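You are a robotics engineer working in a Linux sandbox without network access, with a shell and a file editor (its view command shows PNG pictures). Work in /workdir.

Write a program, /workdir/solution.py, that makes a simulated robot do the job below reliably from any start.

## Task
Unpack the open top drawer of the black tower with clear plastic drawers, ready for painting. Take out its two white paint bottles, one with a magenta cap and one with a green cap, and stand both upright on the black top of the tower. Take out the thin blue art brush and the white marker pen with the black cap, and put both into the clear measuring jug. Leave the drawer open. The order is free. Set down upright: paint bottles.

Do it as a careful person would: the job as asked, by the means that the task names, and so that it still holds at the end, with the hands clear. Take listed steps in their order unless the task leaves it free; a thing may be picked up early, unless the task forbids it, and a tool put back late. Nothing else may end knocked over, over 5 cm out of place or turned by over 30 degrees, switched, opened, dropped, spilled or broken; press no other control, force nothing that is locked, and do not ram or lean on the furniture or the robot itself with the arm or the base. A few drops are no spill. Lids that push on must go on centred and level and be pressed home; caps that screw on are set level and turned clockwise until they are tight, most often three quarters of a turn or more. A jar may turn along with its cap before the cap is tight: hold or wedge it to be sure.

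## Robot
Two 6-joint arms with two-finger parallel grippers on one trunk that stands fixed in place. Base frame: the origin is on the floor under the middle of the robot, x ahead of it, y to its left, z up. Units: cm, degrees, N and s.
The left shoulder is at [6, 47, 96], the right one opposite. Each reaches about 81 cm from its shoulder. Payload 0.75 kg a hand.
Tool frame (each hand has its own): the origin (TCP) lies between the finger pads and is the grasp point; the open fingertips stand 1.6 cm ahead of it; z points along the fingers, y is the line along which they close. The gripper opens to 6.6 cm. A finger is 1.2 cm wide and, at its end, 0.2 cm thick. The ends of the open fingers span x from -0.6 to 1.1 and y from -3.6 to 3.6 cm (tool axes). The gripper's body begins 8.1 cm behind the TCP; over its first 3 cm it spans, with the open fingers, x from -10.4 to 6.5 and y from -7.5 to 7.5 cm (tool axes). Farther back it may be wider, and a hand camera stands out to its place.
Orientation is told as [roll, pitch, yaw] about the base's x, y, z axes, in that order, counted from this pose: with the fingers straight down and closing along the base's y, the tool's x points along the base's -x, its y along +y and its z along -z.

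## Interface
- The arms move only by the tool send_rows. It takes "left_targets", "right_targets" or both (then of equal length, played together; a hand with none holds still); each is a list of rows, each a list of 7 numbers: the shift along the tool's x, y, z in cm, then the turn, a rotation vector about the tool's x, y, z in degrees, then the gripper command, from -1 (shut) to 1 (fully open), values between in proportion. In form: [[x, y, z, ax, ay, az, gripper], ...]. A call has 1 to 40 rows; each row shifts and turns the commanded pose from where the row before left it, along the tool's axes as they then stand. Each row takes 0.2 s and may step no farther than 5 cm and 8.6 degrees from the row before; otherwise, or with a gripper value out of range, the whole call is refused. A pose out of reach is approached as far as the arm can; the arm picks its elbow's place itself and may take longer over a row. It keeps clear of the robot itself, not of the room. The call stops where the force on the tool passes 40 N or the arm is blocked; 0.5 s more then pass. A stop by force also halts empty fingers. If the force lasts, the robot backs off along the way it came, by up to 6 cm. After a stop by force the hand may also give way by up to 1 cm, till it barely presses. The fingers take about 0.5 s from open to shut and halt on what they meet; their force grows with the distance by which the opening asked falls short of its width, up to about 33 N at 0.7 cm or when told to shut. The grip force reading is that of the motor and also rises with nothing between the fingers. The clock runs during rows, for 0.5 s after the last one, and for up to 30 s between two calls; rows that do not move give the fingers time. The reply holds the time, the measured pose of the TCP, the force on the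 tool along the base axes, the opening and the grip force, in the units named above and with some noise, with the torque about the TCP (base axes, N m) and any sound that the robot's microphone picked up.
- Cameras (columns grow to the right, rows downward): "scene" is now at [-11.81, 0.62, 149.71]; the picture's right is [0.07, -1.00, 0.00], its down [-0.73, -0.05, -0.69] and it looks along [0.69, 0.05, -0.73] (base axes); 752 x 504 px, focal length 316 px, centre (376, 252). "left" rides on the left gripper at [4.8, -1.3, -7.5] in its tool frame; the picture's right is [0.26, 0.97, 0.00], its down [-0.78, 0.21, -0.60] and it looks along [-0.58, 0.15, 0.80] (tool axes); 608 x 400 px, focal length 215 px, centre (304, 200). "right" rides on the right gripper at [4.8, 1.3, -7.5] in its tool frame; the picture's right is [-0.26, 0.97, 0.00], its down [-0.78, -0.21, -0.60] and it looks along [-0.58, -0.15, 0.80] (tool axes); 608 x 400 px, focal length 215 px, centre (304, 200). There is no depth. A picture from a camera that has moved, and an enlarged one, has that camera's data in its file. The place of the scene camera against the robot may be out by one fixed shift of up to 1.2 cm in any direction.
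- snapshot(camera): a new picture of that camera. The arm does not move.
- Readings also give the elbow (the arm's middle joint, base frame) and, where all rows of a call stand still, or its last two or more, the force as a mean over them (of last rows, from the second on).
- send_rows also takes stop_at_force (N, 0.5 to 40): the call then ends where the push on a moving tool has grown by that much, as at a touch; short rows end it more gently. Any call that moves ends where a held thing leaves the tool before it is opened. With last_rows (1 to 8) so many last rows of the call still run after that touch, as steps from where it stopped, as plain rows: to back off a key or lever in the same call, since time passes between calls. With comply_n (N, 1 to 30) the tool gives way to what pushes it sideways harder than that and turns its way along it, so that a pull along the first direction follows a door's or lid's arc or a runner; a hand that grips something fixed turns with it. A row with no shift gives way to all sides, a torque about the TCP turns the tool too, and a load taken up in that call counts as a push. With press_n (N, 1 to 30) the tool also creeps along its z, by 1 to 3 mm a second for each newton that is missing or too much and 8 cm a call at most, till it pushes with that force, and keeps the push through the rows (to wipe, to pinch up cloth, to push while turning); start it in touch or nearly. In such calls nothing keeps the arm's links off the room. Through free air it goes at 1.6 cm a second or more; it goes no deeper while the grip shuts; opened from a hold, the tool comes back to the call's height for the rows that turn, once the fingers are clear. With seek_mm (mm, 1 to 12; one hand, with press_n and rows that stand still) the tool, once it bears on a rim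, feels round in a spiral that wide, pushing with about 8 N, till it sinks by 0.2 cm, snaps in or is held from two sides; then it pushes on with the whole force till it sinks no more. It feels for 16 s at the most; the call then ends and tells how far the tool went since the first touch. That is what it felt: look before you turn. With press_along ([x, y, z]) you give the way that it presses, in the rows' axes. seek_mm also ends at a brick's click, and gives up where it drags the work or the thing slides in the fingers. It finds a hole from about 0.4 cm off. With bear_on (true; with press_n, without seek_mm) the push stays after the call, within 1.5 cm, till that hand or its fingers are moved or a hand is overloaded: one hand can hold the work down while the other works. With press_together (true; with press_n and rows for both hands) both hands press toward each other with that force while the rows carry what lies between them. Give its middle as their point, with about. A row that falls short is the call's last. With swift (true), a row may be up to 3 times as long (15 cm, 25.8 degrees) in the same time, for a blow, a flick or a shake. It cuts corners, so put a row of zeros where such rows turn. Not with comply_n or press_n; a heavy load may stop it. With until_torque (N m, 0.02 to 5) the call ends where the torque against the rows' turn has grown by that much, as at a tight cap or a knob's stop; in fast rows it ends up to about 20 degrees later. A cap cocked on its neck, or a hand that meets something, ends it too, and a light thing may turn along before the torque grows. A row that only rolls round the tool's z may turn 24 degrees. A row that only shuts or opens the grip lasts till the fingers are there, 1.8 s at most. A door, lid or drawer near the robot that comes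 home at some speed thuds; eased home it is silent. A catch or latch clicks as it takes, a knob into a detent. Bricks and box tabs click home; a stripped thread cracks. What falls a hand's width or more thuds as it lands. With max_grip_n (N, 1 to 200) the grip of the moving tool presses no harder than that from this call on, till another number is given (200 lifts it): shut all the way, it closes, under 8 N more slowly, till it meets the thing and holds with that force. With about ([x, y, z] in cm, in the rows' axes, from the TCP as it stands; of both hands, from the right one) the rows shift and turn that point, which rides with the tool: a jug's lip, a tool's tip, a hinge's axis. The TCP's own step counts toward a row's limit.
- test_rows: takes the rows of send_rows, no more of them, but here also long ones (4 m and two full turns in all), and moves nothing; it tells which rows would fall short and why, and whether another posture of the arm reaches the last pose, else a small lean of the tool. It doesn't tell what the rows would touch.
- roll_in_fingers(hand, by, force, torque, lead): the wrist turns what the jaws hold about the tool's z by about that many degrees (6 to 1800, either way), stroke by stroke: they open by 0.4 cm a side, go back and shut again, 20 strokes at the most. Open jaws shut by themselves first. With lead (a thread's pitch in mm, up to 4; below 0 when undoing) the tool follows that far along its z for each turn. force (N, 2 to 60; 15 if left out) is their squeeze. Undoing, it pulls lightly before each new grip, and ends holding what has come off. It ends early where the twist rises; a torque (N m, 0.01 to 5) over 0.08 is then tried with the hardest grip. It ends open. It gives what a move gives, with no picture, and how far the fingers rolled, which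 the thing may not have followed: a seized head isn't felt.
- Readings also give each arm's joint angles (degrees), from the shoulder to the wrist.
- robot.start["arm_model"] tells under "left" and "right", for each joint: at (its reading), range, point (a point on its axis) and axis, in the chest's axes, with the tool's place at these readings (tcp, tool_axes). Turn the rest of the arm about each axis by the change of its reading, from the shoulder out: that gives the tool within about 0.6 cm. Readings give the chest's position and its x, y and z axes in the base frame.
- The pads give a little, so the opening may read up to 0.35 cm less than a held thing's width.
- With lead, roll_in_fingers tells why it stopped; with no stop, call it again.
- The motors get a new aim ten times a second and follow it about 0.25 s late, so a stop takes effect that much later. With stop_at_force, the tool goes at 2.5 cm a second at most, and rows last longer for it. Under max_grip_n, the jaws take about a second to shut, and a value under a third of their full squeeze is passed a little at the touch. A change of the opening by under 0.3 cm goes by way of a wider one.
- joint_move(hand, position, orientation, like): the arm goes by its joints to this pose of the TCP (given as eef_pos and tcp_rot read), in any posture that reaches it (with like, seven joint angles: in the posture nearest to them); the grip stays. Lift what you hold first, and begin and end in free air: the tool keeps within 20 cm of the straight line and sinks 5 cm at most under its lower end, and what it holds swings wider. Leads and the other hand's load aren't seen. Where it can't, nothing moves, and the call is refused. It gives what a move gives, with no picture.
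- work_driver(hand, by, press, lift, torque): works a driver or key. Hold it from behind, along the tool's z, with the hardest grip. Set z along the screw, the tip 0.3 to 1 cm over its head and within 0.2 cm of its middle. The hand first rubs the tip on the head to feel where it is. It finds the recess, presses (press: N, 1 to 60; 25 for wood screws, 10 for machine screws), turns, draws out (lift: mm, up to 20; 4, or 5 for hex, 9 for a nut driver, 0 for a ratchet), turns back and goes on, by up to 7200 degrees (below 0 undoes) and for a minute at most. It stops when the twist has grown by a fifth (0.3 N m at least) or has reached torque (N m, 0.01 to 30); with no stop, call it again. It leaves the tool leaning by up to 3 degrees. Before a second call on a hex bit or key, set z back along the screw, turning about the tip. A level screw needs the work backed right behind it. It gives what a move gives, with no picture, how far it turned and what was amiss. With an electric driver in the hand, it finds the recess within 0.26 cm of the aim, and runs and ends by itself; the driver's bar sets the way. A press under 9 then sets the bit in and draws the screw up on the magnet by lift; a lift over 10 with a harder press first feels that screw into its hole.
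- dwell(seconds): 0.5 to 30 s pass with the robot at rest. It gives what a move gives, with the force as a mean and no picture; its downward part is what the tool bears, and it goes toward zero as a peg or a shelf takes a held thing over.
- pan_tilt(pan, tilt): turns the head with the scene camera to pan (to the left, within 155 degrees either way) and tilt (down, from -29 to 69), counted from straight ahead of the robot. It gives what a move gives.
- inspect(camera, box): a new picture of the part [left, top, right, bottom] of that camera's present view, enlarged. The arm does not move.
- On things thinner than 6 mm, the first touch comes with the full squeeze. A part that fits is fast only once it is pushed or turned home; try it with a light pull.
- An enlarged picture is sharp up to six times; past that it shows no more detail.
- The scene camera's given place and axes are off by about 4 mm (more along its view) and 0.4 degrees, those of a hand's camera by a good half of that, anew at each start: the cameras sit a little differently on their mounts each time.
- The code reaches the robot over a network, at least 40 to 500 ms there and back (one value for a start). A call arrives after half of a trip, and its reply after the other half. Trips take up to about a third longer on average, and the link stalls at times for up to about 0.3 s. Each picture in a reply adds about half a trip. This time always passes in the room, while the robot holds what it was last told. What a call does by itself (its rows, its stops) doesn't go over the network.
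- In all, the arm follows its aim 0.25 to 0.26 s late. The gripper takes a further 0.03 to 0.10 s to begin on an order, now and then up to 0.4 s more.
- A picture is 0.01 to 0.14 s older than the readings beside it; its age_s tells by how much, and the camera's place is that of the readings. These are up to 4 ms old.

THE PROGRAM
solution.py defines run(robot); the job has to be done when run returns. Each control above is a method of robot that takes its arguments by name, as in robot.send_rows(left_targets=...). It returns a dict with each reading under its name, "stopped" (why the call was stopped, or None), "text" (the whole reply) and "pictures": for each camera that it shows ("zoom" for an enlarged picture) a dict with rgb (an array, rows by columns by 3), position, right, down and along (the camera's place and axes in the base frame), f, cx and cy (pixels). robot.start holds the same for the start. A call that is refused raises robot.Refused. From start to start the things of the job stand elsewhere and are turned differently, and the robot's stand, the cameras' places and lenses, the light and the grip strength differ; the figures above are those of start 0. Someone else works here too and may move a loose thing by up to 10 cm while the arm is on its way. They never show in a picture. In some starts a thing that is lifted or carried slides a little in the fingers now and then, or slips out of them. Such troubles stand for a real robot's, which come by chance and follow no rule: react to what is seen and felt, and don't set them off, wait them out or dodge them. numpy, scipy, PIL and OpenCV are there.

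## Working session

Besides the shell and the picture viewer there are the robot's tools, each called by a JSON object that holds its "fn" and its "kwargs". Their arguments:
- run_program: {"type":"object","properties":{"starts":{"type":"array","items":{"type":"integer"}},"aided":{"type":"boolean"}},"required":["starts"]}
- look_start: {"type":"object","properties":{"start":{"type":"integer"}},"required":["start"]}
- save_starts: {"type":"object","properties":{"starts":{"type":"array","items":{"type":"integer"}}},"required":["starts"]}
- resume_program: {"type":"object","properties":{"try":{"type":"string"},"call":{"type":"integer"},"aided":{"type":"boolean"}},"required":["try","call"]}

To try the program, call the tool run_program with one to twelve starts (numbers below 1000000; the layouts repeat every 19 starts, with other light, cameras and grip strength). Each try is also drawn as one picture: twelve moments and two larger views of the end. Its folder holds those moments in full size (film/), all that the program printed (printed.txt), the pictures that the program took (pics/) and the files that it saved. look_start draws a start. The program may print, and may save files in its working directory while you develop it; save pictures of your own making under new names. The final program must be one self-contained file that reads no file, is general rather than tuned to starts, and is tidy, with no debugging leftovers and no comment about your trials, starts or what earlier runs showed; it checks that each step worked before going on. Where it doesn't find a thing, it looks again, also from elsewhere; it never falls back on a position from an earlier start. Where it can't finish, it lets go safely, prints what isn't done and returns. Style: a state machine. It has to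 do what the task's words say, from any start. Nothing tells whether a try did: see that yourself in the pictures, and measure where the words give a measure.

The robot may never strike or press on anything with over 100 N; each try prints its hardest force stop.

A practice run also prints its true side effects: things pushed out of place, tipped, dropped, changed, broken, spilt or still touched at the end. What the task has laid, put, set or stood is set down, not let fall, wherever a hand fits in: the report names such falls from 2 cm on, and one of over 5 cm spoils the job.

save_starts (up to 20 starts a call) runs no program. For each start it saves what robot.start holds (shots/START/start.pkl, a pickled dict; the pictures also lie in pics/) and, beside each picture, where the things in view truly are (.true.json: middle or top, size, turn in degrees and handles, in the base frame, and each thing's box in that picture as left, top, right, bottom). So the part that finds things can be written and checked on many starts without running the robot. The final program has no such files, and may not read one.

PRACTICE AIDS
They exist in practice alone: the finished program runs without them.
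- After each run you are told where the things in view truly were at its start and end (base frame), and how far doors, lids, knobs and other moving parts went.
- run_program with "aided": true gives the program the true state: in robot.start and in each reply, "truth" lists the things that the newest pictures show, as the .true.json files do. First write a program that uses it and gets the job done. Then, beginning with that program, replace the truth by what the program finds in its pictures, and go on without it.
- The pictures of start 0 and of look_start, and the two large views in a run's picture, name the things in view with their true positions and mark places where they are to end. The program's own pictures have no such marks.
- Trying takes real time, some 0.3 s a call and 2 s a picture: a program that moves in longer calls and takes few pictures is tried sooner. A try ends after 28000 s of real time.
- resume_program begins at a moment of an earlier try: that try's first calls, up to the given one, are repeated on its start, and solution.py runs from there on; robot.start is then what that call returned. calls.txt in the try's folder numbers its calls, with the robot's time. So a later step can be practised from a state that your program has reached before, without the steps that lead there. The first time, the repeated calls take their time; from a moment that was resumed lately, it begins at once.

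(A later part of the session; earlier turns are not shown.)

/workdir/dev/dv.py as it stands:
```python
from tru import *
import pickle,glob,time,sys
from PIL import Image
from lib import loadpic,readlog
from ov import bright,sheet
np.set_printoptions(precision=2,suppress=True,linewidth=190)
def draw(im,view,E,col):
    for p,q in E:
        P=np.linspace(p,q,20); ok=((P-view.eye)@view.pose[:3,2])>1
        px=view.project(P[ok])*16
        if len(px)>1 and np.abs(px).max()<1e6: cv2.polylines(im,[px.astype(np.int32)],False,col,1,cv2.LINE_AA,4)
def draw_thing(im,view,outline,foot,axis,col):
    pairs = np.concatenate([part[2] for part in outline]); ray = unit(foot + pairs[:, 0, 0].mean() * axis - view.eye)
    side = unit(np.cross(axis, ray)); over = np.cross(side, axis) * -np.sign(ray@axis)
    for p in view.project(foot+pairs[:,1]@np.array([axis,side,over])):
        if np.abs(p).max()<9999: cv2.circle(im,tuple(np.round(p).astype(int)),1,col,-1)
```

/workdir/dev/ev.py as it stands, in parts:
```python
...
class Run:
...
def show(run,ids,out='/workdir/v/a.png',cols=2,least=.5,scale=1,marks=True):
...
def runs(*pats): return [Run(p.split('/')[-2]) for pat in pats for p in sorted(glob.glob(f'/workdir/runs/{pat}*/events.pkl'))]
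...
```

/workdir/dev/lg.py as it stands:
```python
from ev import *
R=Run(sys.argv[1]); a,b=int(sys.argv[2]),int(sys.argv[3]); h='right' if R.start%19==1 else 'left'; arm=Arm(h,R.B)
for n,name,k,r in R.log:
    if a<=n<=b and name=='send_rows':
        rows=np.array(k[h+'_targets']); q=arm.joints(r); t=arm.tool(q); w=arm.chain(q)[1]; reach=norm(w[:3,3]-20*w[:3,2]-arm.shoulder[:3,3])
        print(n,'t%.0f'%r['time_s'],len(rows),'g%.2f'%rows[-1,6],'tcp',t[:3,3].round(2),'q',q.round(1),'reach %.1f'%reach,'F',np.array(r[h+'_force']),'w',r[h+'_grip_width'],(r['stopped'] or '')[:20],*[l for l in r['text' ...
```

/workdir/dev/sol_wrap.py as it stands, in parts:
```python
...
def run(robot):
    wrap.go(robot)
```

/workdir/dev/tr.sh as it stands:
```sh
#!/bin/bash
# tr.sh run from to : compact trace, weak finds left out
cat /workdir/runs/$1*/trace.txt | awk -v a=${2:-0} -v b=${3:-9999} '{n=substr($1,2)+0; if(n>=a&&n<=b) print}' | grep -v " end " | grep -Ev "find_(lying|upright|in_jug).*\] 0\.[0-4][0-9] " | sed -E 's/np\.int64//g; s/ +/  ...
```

```bash
cd /workdir/dev; ./tr.sh 012_start7 92 112 | grep -E "art|touch|best" | cut -c1-130; python3 lg.py 012_start7 94 106 | cut -c1-150; grep -h "find_near marker" ../runs/012_start1[147]/trace.txt;  grep -h "find_near art" ../runs/012_start11/trace.txt; ./tr.sh 012_start11 90 135 | grep -E "art|touch|best|PRINT" | cut -c1-130 | head -24
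```

```text
[92] == take_aim art brush
[93] find_near art bru [26] 0.96 [34.88 -9.24 66.82] [-0.74 0.67 0.]
[93] find_lying art bru 66.5 [26] 0.95 [35.08 -9.39 66.95] [-0.74 0.67 0.]
[93] == take art brush
[97] touch True from 69.16 to 68.56 tips 66.75
[99] == carry art brush
[99] best_put [0.15 -0.57 8.71 -0.03 0.05 0.49] cost 2.9
[100] == check_load art brush
[102] find_held art bru [27, 28] 0.38 [18.34 -9.03 108.16] [0.39 0.14 -0.91]
[102] == carry art brush
[102] best_put [0.18 -0.53 8.22 -0.02 0.05 0.51] cost 2.6
[103] == check_load art brush
[105] find_held art bru [29, 30] 0.53 [14.86 -1.62 128.39] [-0.42 -0.04 -0.91]
[105] == carry art brush
[105] best_put [-0.27 -0.39 11.03 0.24 0.08 0.78] cost 3.1
[106] == check_load art brush
[108] find_held art bru [31, 32] 0.56 [10.41 2.5 115.45] [-0.16 -0.04 -0.99]
[108] == set_down art brush
94 t269 8 g0.30 tcp [31.19 -5.43 70.9 ] q [-19.6  44.6 100.4 -51.9  30.7 111.9] reach 43.2 F [-11.5   4.8   8.2] w 4.3 
95 t271 5 g0.30 tcp [30.41 -4.87 69.12] q [-20.7  47.9  98.1 -53.4  29.7 112.5] reach 44.0 F [-11.6   5.4   9.2] w 4.3 
96 t273 8 g0.30 tcp [30.13 -4.95 68.5 ] q [-20.7  49.1  97.3 -54.8  29.3 114.1] reach 44.3 F [-10.5   5.1  11.3] w 4.29 
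97 t274 5 g0.30 tcp [30.12 -4.95 68.51] q [-20.7  49.1  97.3 -54.9  29.3 114.1] reach 44.3 F [-11.9   5.3  13.4] w 4.3 
98 t276 2 g-1.00 tcp [30.07 -4.69 68.38] q [-21.   49.3  97.2 -54.9  29.3 114.4] reach 44.3 F [-12.3   3.4   8.8] w 0.5 
99 t278 7 g-1.00 tcp [30.18 -4.89 70.81] q [-20.8  45.5  98.5 -50.9  30.8 110.2] reach 43.8 F [ 12.2  -5.5 -12. ] w 0.5 
100 t287 29 g-1.00 tcp [ 21.5   -7.44 102.77] q [-34.7  21.2  75.1  18.4  49.4 152.5] reach 51.4 F [-1.1  0.7 -6.8] w 0.48 
103 t293 9 g-1.00 tcp [ 13.92  -1.21 121.67] q [-40.9  20.6  57.2  22.1  34.1 150.8] reach 55.8 F [-16.   15.2 -10. ] w 0.48 
106 t298 6 g-1.00 tcp [ 11.43   2.79 108.89] q [-44.7  30.1  57.1  19.8  40.8 155.7] reach 55.8 F [-18.9  19.3  -8.9] w 0.48 
[66]    find_near marker  [17] 0.88 [38.5   1.08 67.11] [-0.03  1.    0.  ]
[64]    find_near marker  [17] 0.86 [38.6   1.36 67.03] [-0.03  1.    0.  ]
[73]    find_near marker  [20] 0.92 [38.52  1.32 67.04] [-0.03  1.    0.  ]
[96]    find_near art bru [26] 0.94 [ 21.36 -16.25  66.9 ] [-0.42  0.91  0.  ]
[113]    find_near art bru [29] 0.03 [ 21.35 -16.42  66.95] [-0.39  0.92  0.  ]
[120]    find_near art bru [32] 0.89 [ 23.73 -13.97  66.35] [-0.04  1.    0.  ]
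[93] find_lying art bru 66.5 [24, 25] 0.79 [21.55 -16.6 66.95] [-0.42 0.91 0.]
[93] == approach art brush
[93] best_grasp [0. 15.5 78. 0.79 1. 3.4] cost 12.1
[95] == take_aim art brush
[96] find_near art bru [26] 0.94 [21.36 -16.25 66.9] [-0.42 0.91 0.]
[96] find_lying art bru 66.5 [26] 0.93 [21.14 -15.6 66.95] [-0.43 0.91 0.]
[96] == take art brush
[100] touch True from 69.98 to 69.08 tips 66.50
[102] touch True from 68.71 to 68.50 tips 66.55
[106] PRINT take: the fingers have missed the art brush
[106] == recover art brush
[106] == survey art brush
[110] find_lying art bru 66.5 [27, 28] 0.83 [21.35 -16.43 66.95] [-0.39 0.92 0.]
[110] == approach art brush
[110] best_grasp [0. 15.5 78. 0.76 1. 3.4] cost 12.0
[112] == take_aim art brush
[113] find_near art bru [29] 0.03 [21.35 -16.42 66.95] [-0.39 0.92 0.]
[113] PRINT take_aim: the art brush is not where it was
[113] == recover art brush
[113] == survey art brush
[117] find_lying art bru 66.5 [30, 31] 0.84 [23.8 -14.33 66.95] [-0.06 1. 0.]
[117] == approach art brush
[117] best_grasp [0. 15.5 62. 0.27 -0.34 3.4] cost 4.0
[119] == take_aim art brush
```

```bash
cd /workdir/dev; python3 lg.py 012_start11 97 106 | cut -c1-150; python3 - <<'EOF'
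from ev import *
import cv2
def part(run,ids,**k):
    show(run,ids,'/tmp/x.png',**k); return cv2.imread('/tmp/x.png')
a=part('012_start7',[26,27],least=.3); b=part('012_start14',[17]); c=part('012_start11',[26]); d=part('012_start7',[28,29],least=.3)
W=max(a.shape[1],b.shape[1]+c.shape[1],d.shape[1])
rows=[a,np.hstack([b[:400,:608],c[:400,:608]]),d]
cv2.imwrite('/workdir/v/a.png',np.vstack([np.pad(r,((0,0),(0,W-r.shape[1]),(0,0))) for r in rows]))
EOF
```

```text
97 t294 8 g0.30 tcp [20.54 -9.68 70.82] q [-24.5  54.8  77.4 -28.4  23.  117. ] reach 50.8 F [-13.    6.9   8.4] w 4.3 
98 t297 6 g0.30 tcp [19.27 -9.98 69.97] q [-24.7  57.9  72.7 -26.8  24.  115.6] reach 52.1 F [-17.8   7.4   7.6] w 4.3 
99 t299 8 g0.30 tcp [19.17 -9.86 69.06] q [-24.8  59.3  71.8 -27.5  23.7 116.2] reach 52.3 F [-16.2   7.   10.5] w 4.31 
100 t301 5 g0.30 tcp [19.1  -9.89 69.07] q [-24.8  59.4  71.6 -27.5  23.7 116.2] reach 52.4 F [-17.6   8.7  12.3] w 4.31 
101 t303 2 g-0.52 tcp [19.18 -9.9  68.7 ] q [-24.9  59.8  71.5 -26.7  23.4 115.6] reach 52.4 F [-14.7   7.4   7.5] w 1.61 
102 t305 8 g-0.52 tcp [19.03 -9.94 68.48] q [-24.9  60.3  71.  -27.   23.2 115.9] reach 52.5 F [-3.9  1.9  7.2] w 1.62 
103 t307 2 g-1.00 tcp [18.97 -9.95 68.44] q [-24.9  60.4  71.  -27.5  22.9 116.6] reach 52.5 F [-1.2  0.7  6.5] w 0.01 
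104 t308 2 g0.30 tcp [ 18.57 -10.44  69.07] q [-24.6  60.1  70.5 -27.7  22.7 116.9] reach 52.7 F [-0.1  0.2  8.2] w 4.21 
105 t312 16 g0.30 tcp [21.56 -9.7  73.56] q [-24.1  49.8  81.3 -26.9  24.5 116.3] reach 49.6 F [ 16.7  -7.8 -10.7] w 4.28 
106 t314 3 g0.30 tcp [ 21.23 -10.3   74.49] q [-23.7  49.   81.2 -27.1  24.1 117.2] reach 49.6 F [  1.   -1.1 -13. ] w 4.28 
```

View /workdir/v/a.png

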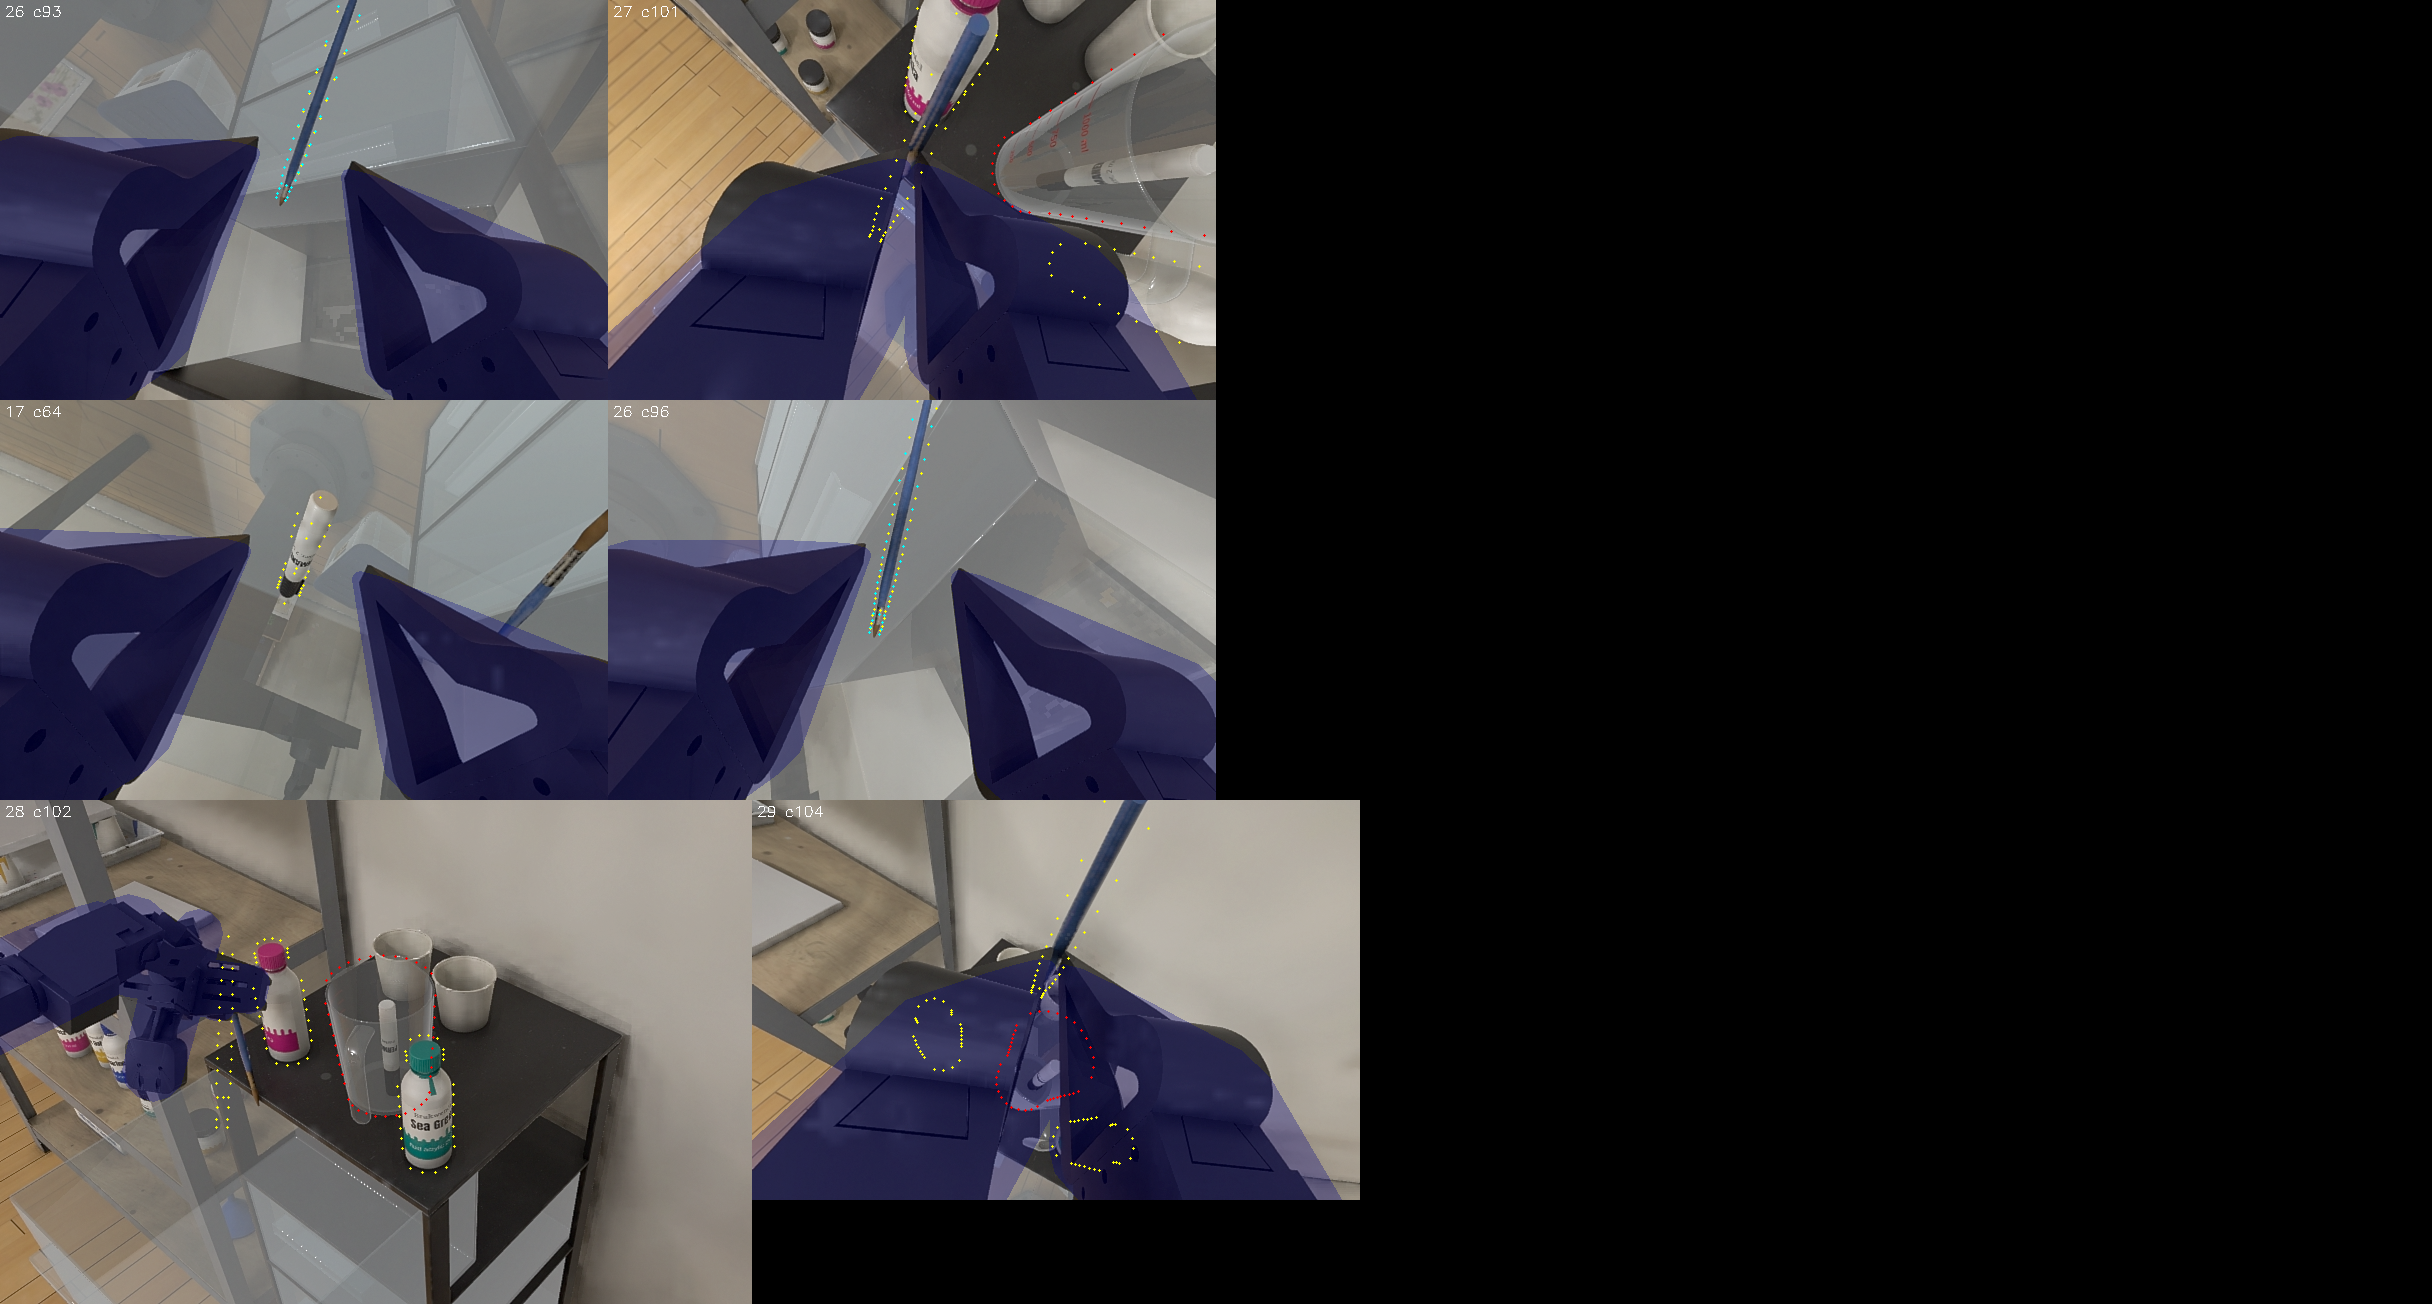

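```bash
cd /workdir/dev; ./tr.sh 012_start20 36 80 | grep -Ev "calibrate|find_jug|marker|art bru|cup|find_lying|magenta" | cut -c1-130; python3 lg.py 012_start20 50 75 | cut -c1-150; grep -h touch ../runs/012_*/trace.txt | grep foot | awk '{print $3,$5-$7,$NF}' | tr '\n' ';'
```

```text
[37] find_upright green p 66.5 [8, 9] 0.89 [26.01 -8.1 66.5] 
[37] == approach green
[37] best_grasp [0. 14.3 55. 0.83 -0.33 3.09] cost 1.4
[40] == take_aim green
[41] find_near green p [10] 0.84 [26.01 -8.24 66.75] 
[41] == take green
[46] == carry green
[46] best_put [-0.75 0.74 -36.16 0.59 1. 1.75] cost 1.4
[47] == check_load green
[49] find_held green p [11, 12] 0.51 [24.11 -7.76 91.73] [-0.06 0.18 0.98]
[49] == carry green
[49] best_put [-0.74 0.74 -31.75 -0.98 -0.82 2.19] cost 0.9
[50] == check_load green
[52] find_held green p [13, 14] 0.53 [-10.17 13.69 91.92] [-0.11 -0.08 0.99]
[52] == set_down green
[58] touch False from 104.94 to 103.06 tips 102.05 foot [-12.05 11.7 88.54]
[58] PRINT set_down: the bottle has not met the top
[58] == recover green
[58] == carry green
[58] best_put [-0.75 0.75 -30.93 -0.59 0.62 0.] cost 0.6
[59] == check_load green
[61] find_held green p [15, 16] 0.51 [-11.96 12.3 91.11] [-0. -0.01 1.]
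[61] == set_down green
[67] touch False from 104.81 to 102.97 tips 101.96 foot [-12.18 12.02 88.51]
[67] PRINT set_down: the bottle has not met the top
[67] == recover green
[67] == carry green
[67] best_put [-0.75 0.75 -23.92 0.44 -1. 0.99] cost 0.6
[68] == check_load green
[70] find_held green p [17, 18] 0.51 [-11.81 12.15 91.26] [-0.01 -0.01 1.]
[70] == set_down green
[73] touch True from 104.76 to 104.23 tips 103.21 foot [-11.88 12.05 89.79]
[76] == survey green
[80] find_upright green p 88.0 [19, 20] 0.82 [-12.34 11.09 88.] 
[80] best_grasp [1. 11.4 43. 0.28 -1. 1.61] cost 197.3
[80] best_detour [0. 6.61 83.45 0. 0.36 3.4] cost 12.8
50 t152 27 g-1.00 tcp [-11.53  12.15 106.66] q [  -1.6  -15.8  120.6  -52.5   48.  -102.7] reach 35.0 F [13.8  2.  -0.3] w 2.76 
53 t156 10 g-1.00 tcp [-11.56  11.3  105.31] q [  0.6 -13.9 126.  -69.3  45.1 -85.7] reach 32.7 F [0.3 0.  5.1] w 2.76 
54 t159 8 g-1.00 tcp [-11.55  11.36 104.78] q [  0.6 -13.6 126.8 -70.3  44.7 -84.3] reach 32.3 F [0.6 0.4 5. ] w 2.76 
55 t160 5 g-1.00 tcp [-11.55  11.29 104.43] q [  0.6 -13.2 127.2 -71.2  44.4 -83.2] reach 32.1 F [0.3 1.4 5.3] w 2.76 
56 t162 5 g-1.00 tcp [-11.56  11.32 104.04] q [  0.6 -12.9 127.7 -71.9  44.2 -82.1] reach 31.9 F [0.7 1.7 4.6] w 2.76 
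57 t163 5 g-1.00 tcp [-11.57  11.3  103.67] q [  0.6 -12.5 128.1 -72.7  44.  -80.9] reach 31.7 F [-0.6  0.   3.3] w 2.76 
58 t165 5 g-1.00 tcp [-11.57  11.31 103.41] q [  0.6 -12.3 128.5 -73.4  43.8 -80.1] reach 31.5 F [0.  1.2 5. ] w 2.76 
59 t168 5 g-1.00 tcp [-11.6   11.73 105.97] q [  0.4 -15.2 125.6 -67.1  45.6 -88.9] reach 32.8 F [  5.1   0.9 -10. ] w 2.76 
62 t171 3 g-1.00 tcp [-11.7   11.46 105.19] q [  0.1 -14.2 126.3 -68.8  44.5 -86.9] reach 32.5 F [0.  1.9 4.6] w 2.76 
63 t173 8 g-1.00 tcp [-11.7   11.43 104.73] q [  0.1 -13.8 126.9 -69.8  44.1 -85.5] reach 32.3 F [0.5 2.4 5.1] w 2.76 
64 t175 5 g-1.00 tcp [-11.73  11.43 104.34] q [  0.1 -13.4 127.3 -70.5  44.  -84.5] reach 32.1 F [-0.6  1.9  4.9] w 2.76 
65 t176 5 g-1.00 tcp [-11.71  11.42 104.08] q [  0.1 -13.2 127.7 -71.2  43.7 -83.6] reach 31.9 F [-0.5  1.9  4.4] w 2.76 
66 t178 5 g-1.00 tcp [-11.73  11.4  103.71] q [  0.1 -12.8 128.1 -72.   43.5 -82.5] reach 31.7 F [-0.1  0.6  4.6] w 2.76 
67 t180 5 g-1.00 tcp [-11.72  11.42 103.34] q [  0.1 -12.5 128.5 -72.5  43.3 -81.7] reach 31.5 F [-0.9  2.4  2.9] w 2.76 
68 t183 7 g-1.00 tcp [-11.55  11.56 106.04] q [ -3.2 -18.  127.9 -65.4  36.2 -95.9] reach 31.8 F [13.8  1.9 -1.8] w 2.76 
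71 t186 4 g-1.00 tcp [-11.59  11.5  105.1 ] q [ -3.1 -17.1 129.2 -68.7  35.6 -92.1] reach 31.2 F [0.3 0.6 5. ] w 2.76 
72 t189 8 g-1.00 tcp [-11.46  11.45 104.74] q [ -2.9 -16.8 129.7 -69.8  35.3 -90.7] reach 31.0 F [0.3 1.5 4.3] w 2.76 
73 t190 5 g-1.00 tcp [-11.48  11.48 104.56] q [ -2.9 -16.7 130.  -70.4  35.2 -90. ] reach 30.9 F [-0.6  2.3  4.8] w 2.76 
74 t192 2 g0.62 tcp [-11.52  11.43 104.69] q [ -2.9 -16.7 130.  -71.1  35.2 -89.1] reach 30.9 F [ 0.2 -1.8  2.3] w 5.37 
75 t193 2 g0.62 tcp [-11.52  11.42 104.62] q [ -2.9 -16.6 130.  -71.1  35.2 -89.1] reach 30.9 F [-0.5 -1.6  1.6] w 5.37 
True 2.29 88.42];True 3.12 87.89];True 2.06 88.44];True 2.12 88.31];True 2.72 87.96];True 2.8 87.72];True 2.44 88.21];True 1.97 88.54];True 2.48 88.41];True 2.57 88.04];True 2.42 88.23];True 2.45 88.16];True 2.64 87.89];True 1.43 89.13];True 2.11 88.12];True 1.86 ];True 1.92 88.98];False 1.88 88.54];False 1.84 88.51];True 0.53 89.79];True 0.41 68.55];True 3.08 87.63];True 2.72 87.89];True 2.4 88.18];True 2.07 88.52];True 2.64 88.06];True 1.96 88.43];
```

```bash
cd /workdir/dev; cat > t_touch.py <<'EOF'
from ev import *
for R in runs(*sys.argv[1:]):
    h='right' if R.start%19==1 else 'left'; out=[]; prev=None; on=False
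    for n,name,k,r in R.log:
        if name!='send_rows': continue
        p=np.array(r[h+'_eef_pos'])
        if 'press_n' in k:
            if not on: out.append('\n  %d w%.1f:'%(n,r[h+'_grip_width']) if 0 else '| w%.1f:'%r[h+'_grip_width'])
            out.append('%.2f'%(prev[2]-p[2])); on=True
        else: on=False
        prev=p
    print(R.run[4:],' '.join(out))
EOF
python3 t_touch.py 012; python3 - <<'EOF'
from ev import *
R=Run('012_start20')
print([l for l in R.log[54][3]['text'].split('\n') if not any(l.startswith(x) for x in ('time','left_','right','chest','head'))])
R=Run('012_start8')
for n,name,k,r in R.log[:40]:
    if 'press_n' in k: print([l for l in r['text'].split('\n') if not any(l.startswith(x) for x in ('time','left','right','chest','head'))])
EOF
```

```text
start10 | w2.9: 0.88 0.32 0.64 0.30 0.15 | w2.6: 1.18 0.81 0.57 0.47 0.01 | w5.2: 0.61 0.01 | w2.6: 0.20 | w4.3: 0.51 0.00
start11 | w2.9: 1.06 0.54 0.30 0.14 | w2.7: 0.80 0.33 0.39 0.35 0.20 | w5.3: 0.85 0.04 | w2.5: 0.05 | w4.3: 0.90 0.03 | w1.6: 0.29 | w4.4: 0.62 -0.01 | w1.6: 0.16
start12 | w2.8: 1.01 0.66 0.56 0.31 0.20 | w2.6: 1.59 1.32 0.00 | w5.3: 0.44 0.01 | w2.6: 0.22 | w4.3: 0.71 0.00 | w1.6: 0.10
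start13 | w2.7: 1.73 0.61 0.01 | w2.7: 1.38 0.61 0.00 | w5.2: 0.82 0.37 0.01 | w2.6: 0.16 | w3.9: 0.78 0.01 | w1.6: 0.25 0.01
start14 | w2.8: 1.41 0.80 0.21 | w2.7: 1.58 0.78 0.06 | w5.3: 0.74 0.02 | w2.6: 0.17 | w4.3: 1.09 0.00 | w1.7: 0.00
start15 | w2.6: 1.93 0.62 0.01 | w2.6: 2.43 0.08 | w5.3: 0.76 0.02 | w2.5: 0.16 | w4.3: 0.17
start16 | w2.8: 1.35 1.04 0.31 0.01 | w2.8: 1.00 0.23 0.22 | w5.3: 0.84 0.50 0.02 | w2.6: 0.02 | w4.3: 0.93 -0.01 | w1.6: 0.17
start17 | w3.0: 1.77 0.34 0.00 | w2.8: 0.92 0.68 0.29 | w5.3: 0.47 0.01 | w2.6: 0.10 | w4.3: 0.66 0.00 | w1.6: 0.16
start20 | w2.9: 0.64 0.75 0.38 0.21 | w2.8: 0.55 0.37 0.34 0.39 0.27 | w2.8: 0.49 0.36 0.32 0.33 0.31 | w2.8: 0.35 0.20 | w5.3: 1.24 -0.01 | w2.6: 0.18 | w1.7: 0.41 0.00 | w5.3: 0.65 0.01 | w4.3: 1.26 0.01 | w1.6: 0.24 0.00
start7 | w2.7: 2.43 0.67 0.01 | w2.9: 1.73 1.01 0.00 | w5.3: 0.81 0.29 0.01 | w2.6: 0.14 | w4.3: 0.66 0.00
start8 | w2.6: 1.58 0.70 0.02 | w2.6: 0.93 0.75 0.26 0.00 | w5.3: 0.80 0.27 | w2.5: 0.01 | w4.3: 0.76 0.00 | w1.6: -0.01
start9 | w2.7: 1.04 0.62 0.30 0.46 0.23 | w2.7: 1.67 0.22 0.01 | w5.2: 0.81 0.38 0.01 | w2.6: 0.14 | w4.3: 0.93 0.01
[]
[]
[]
[]
```

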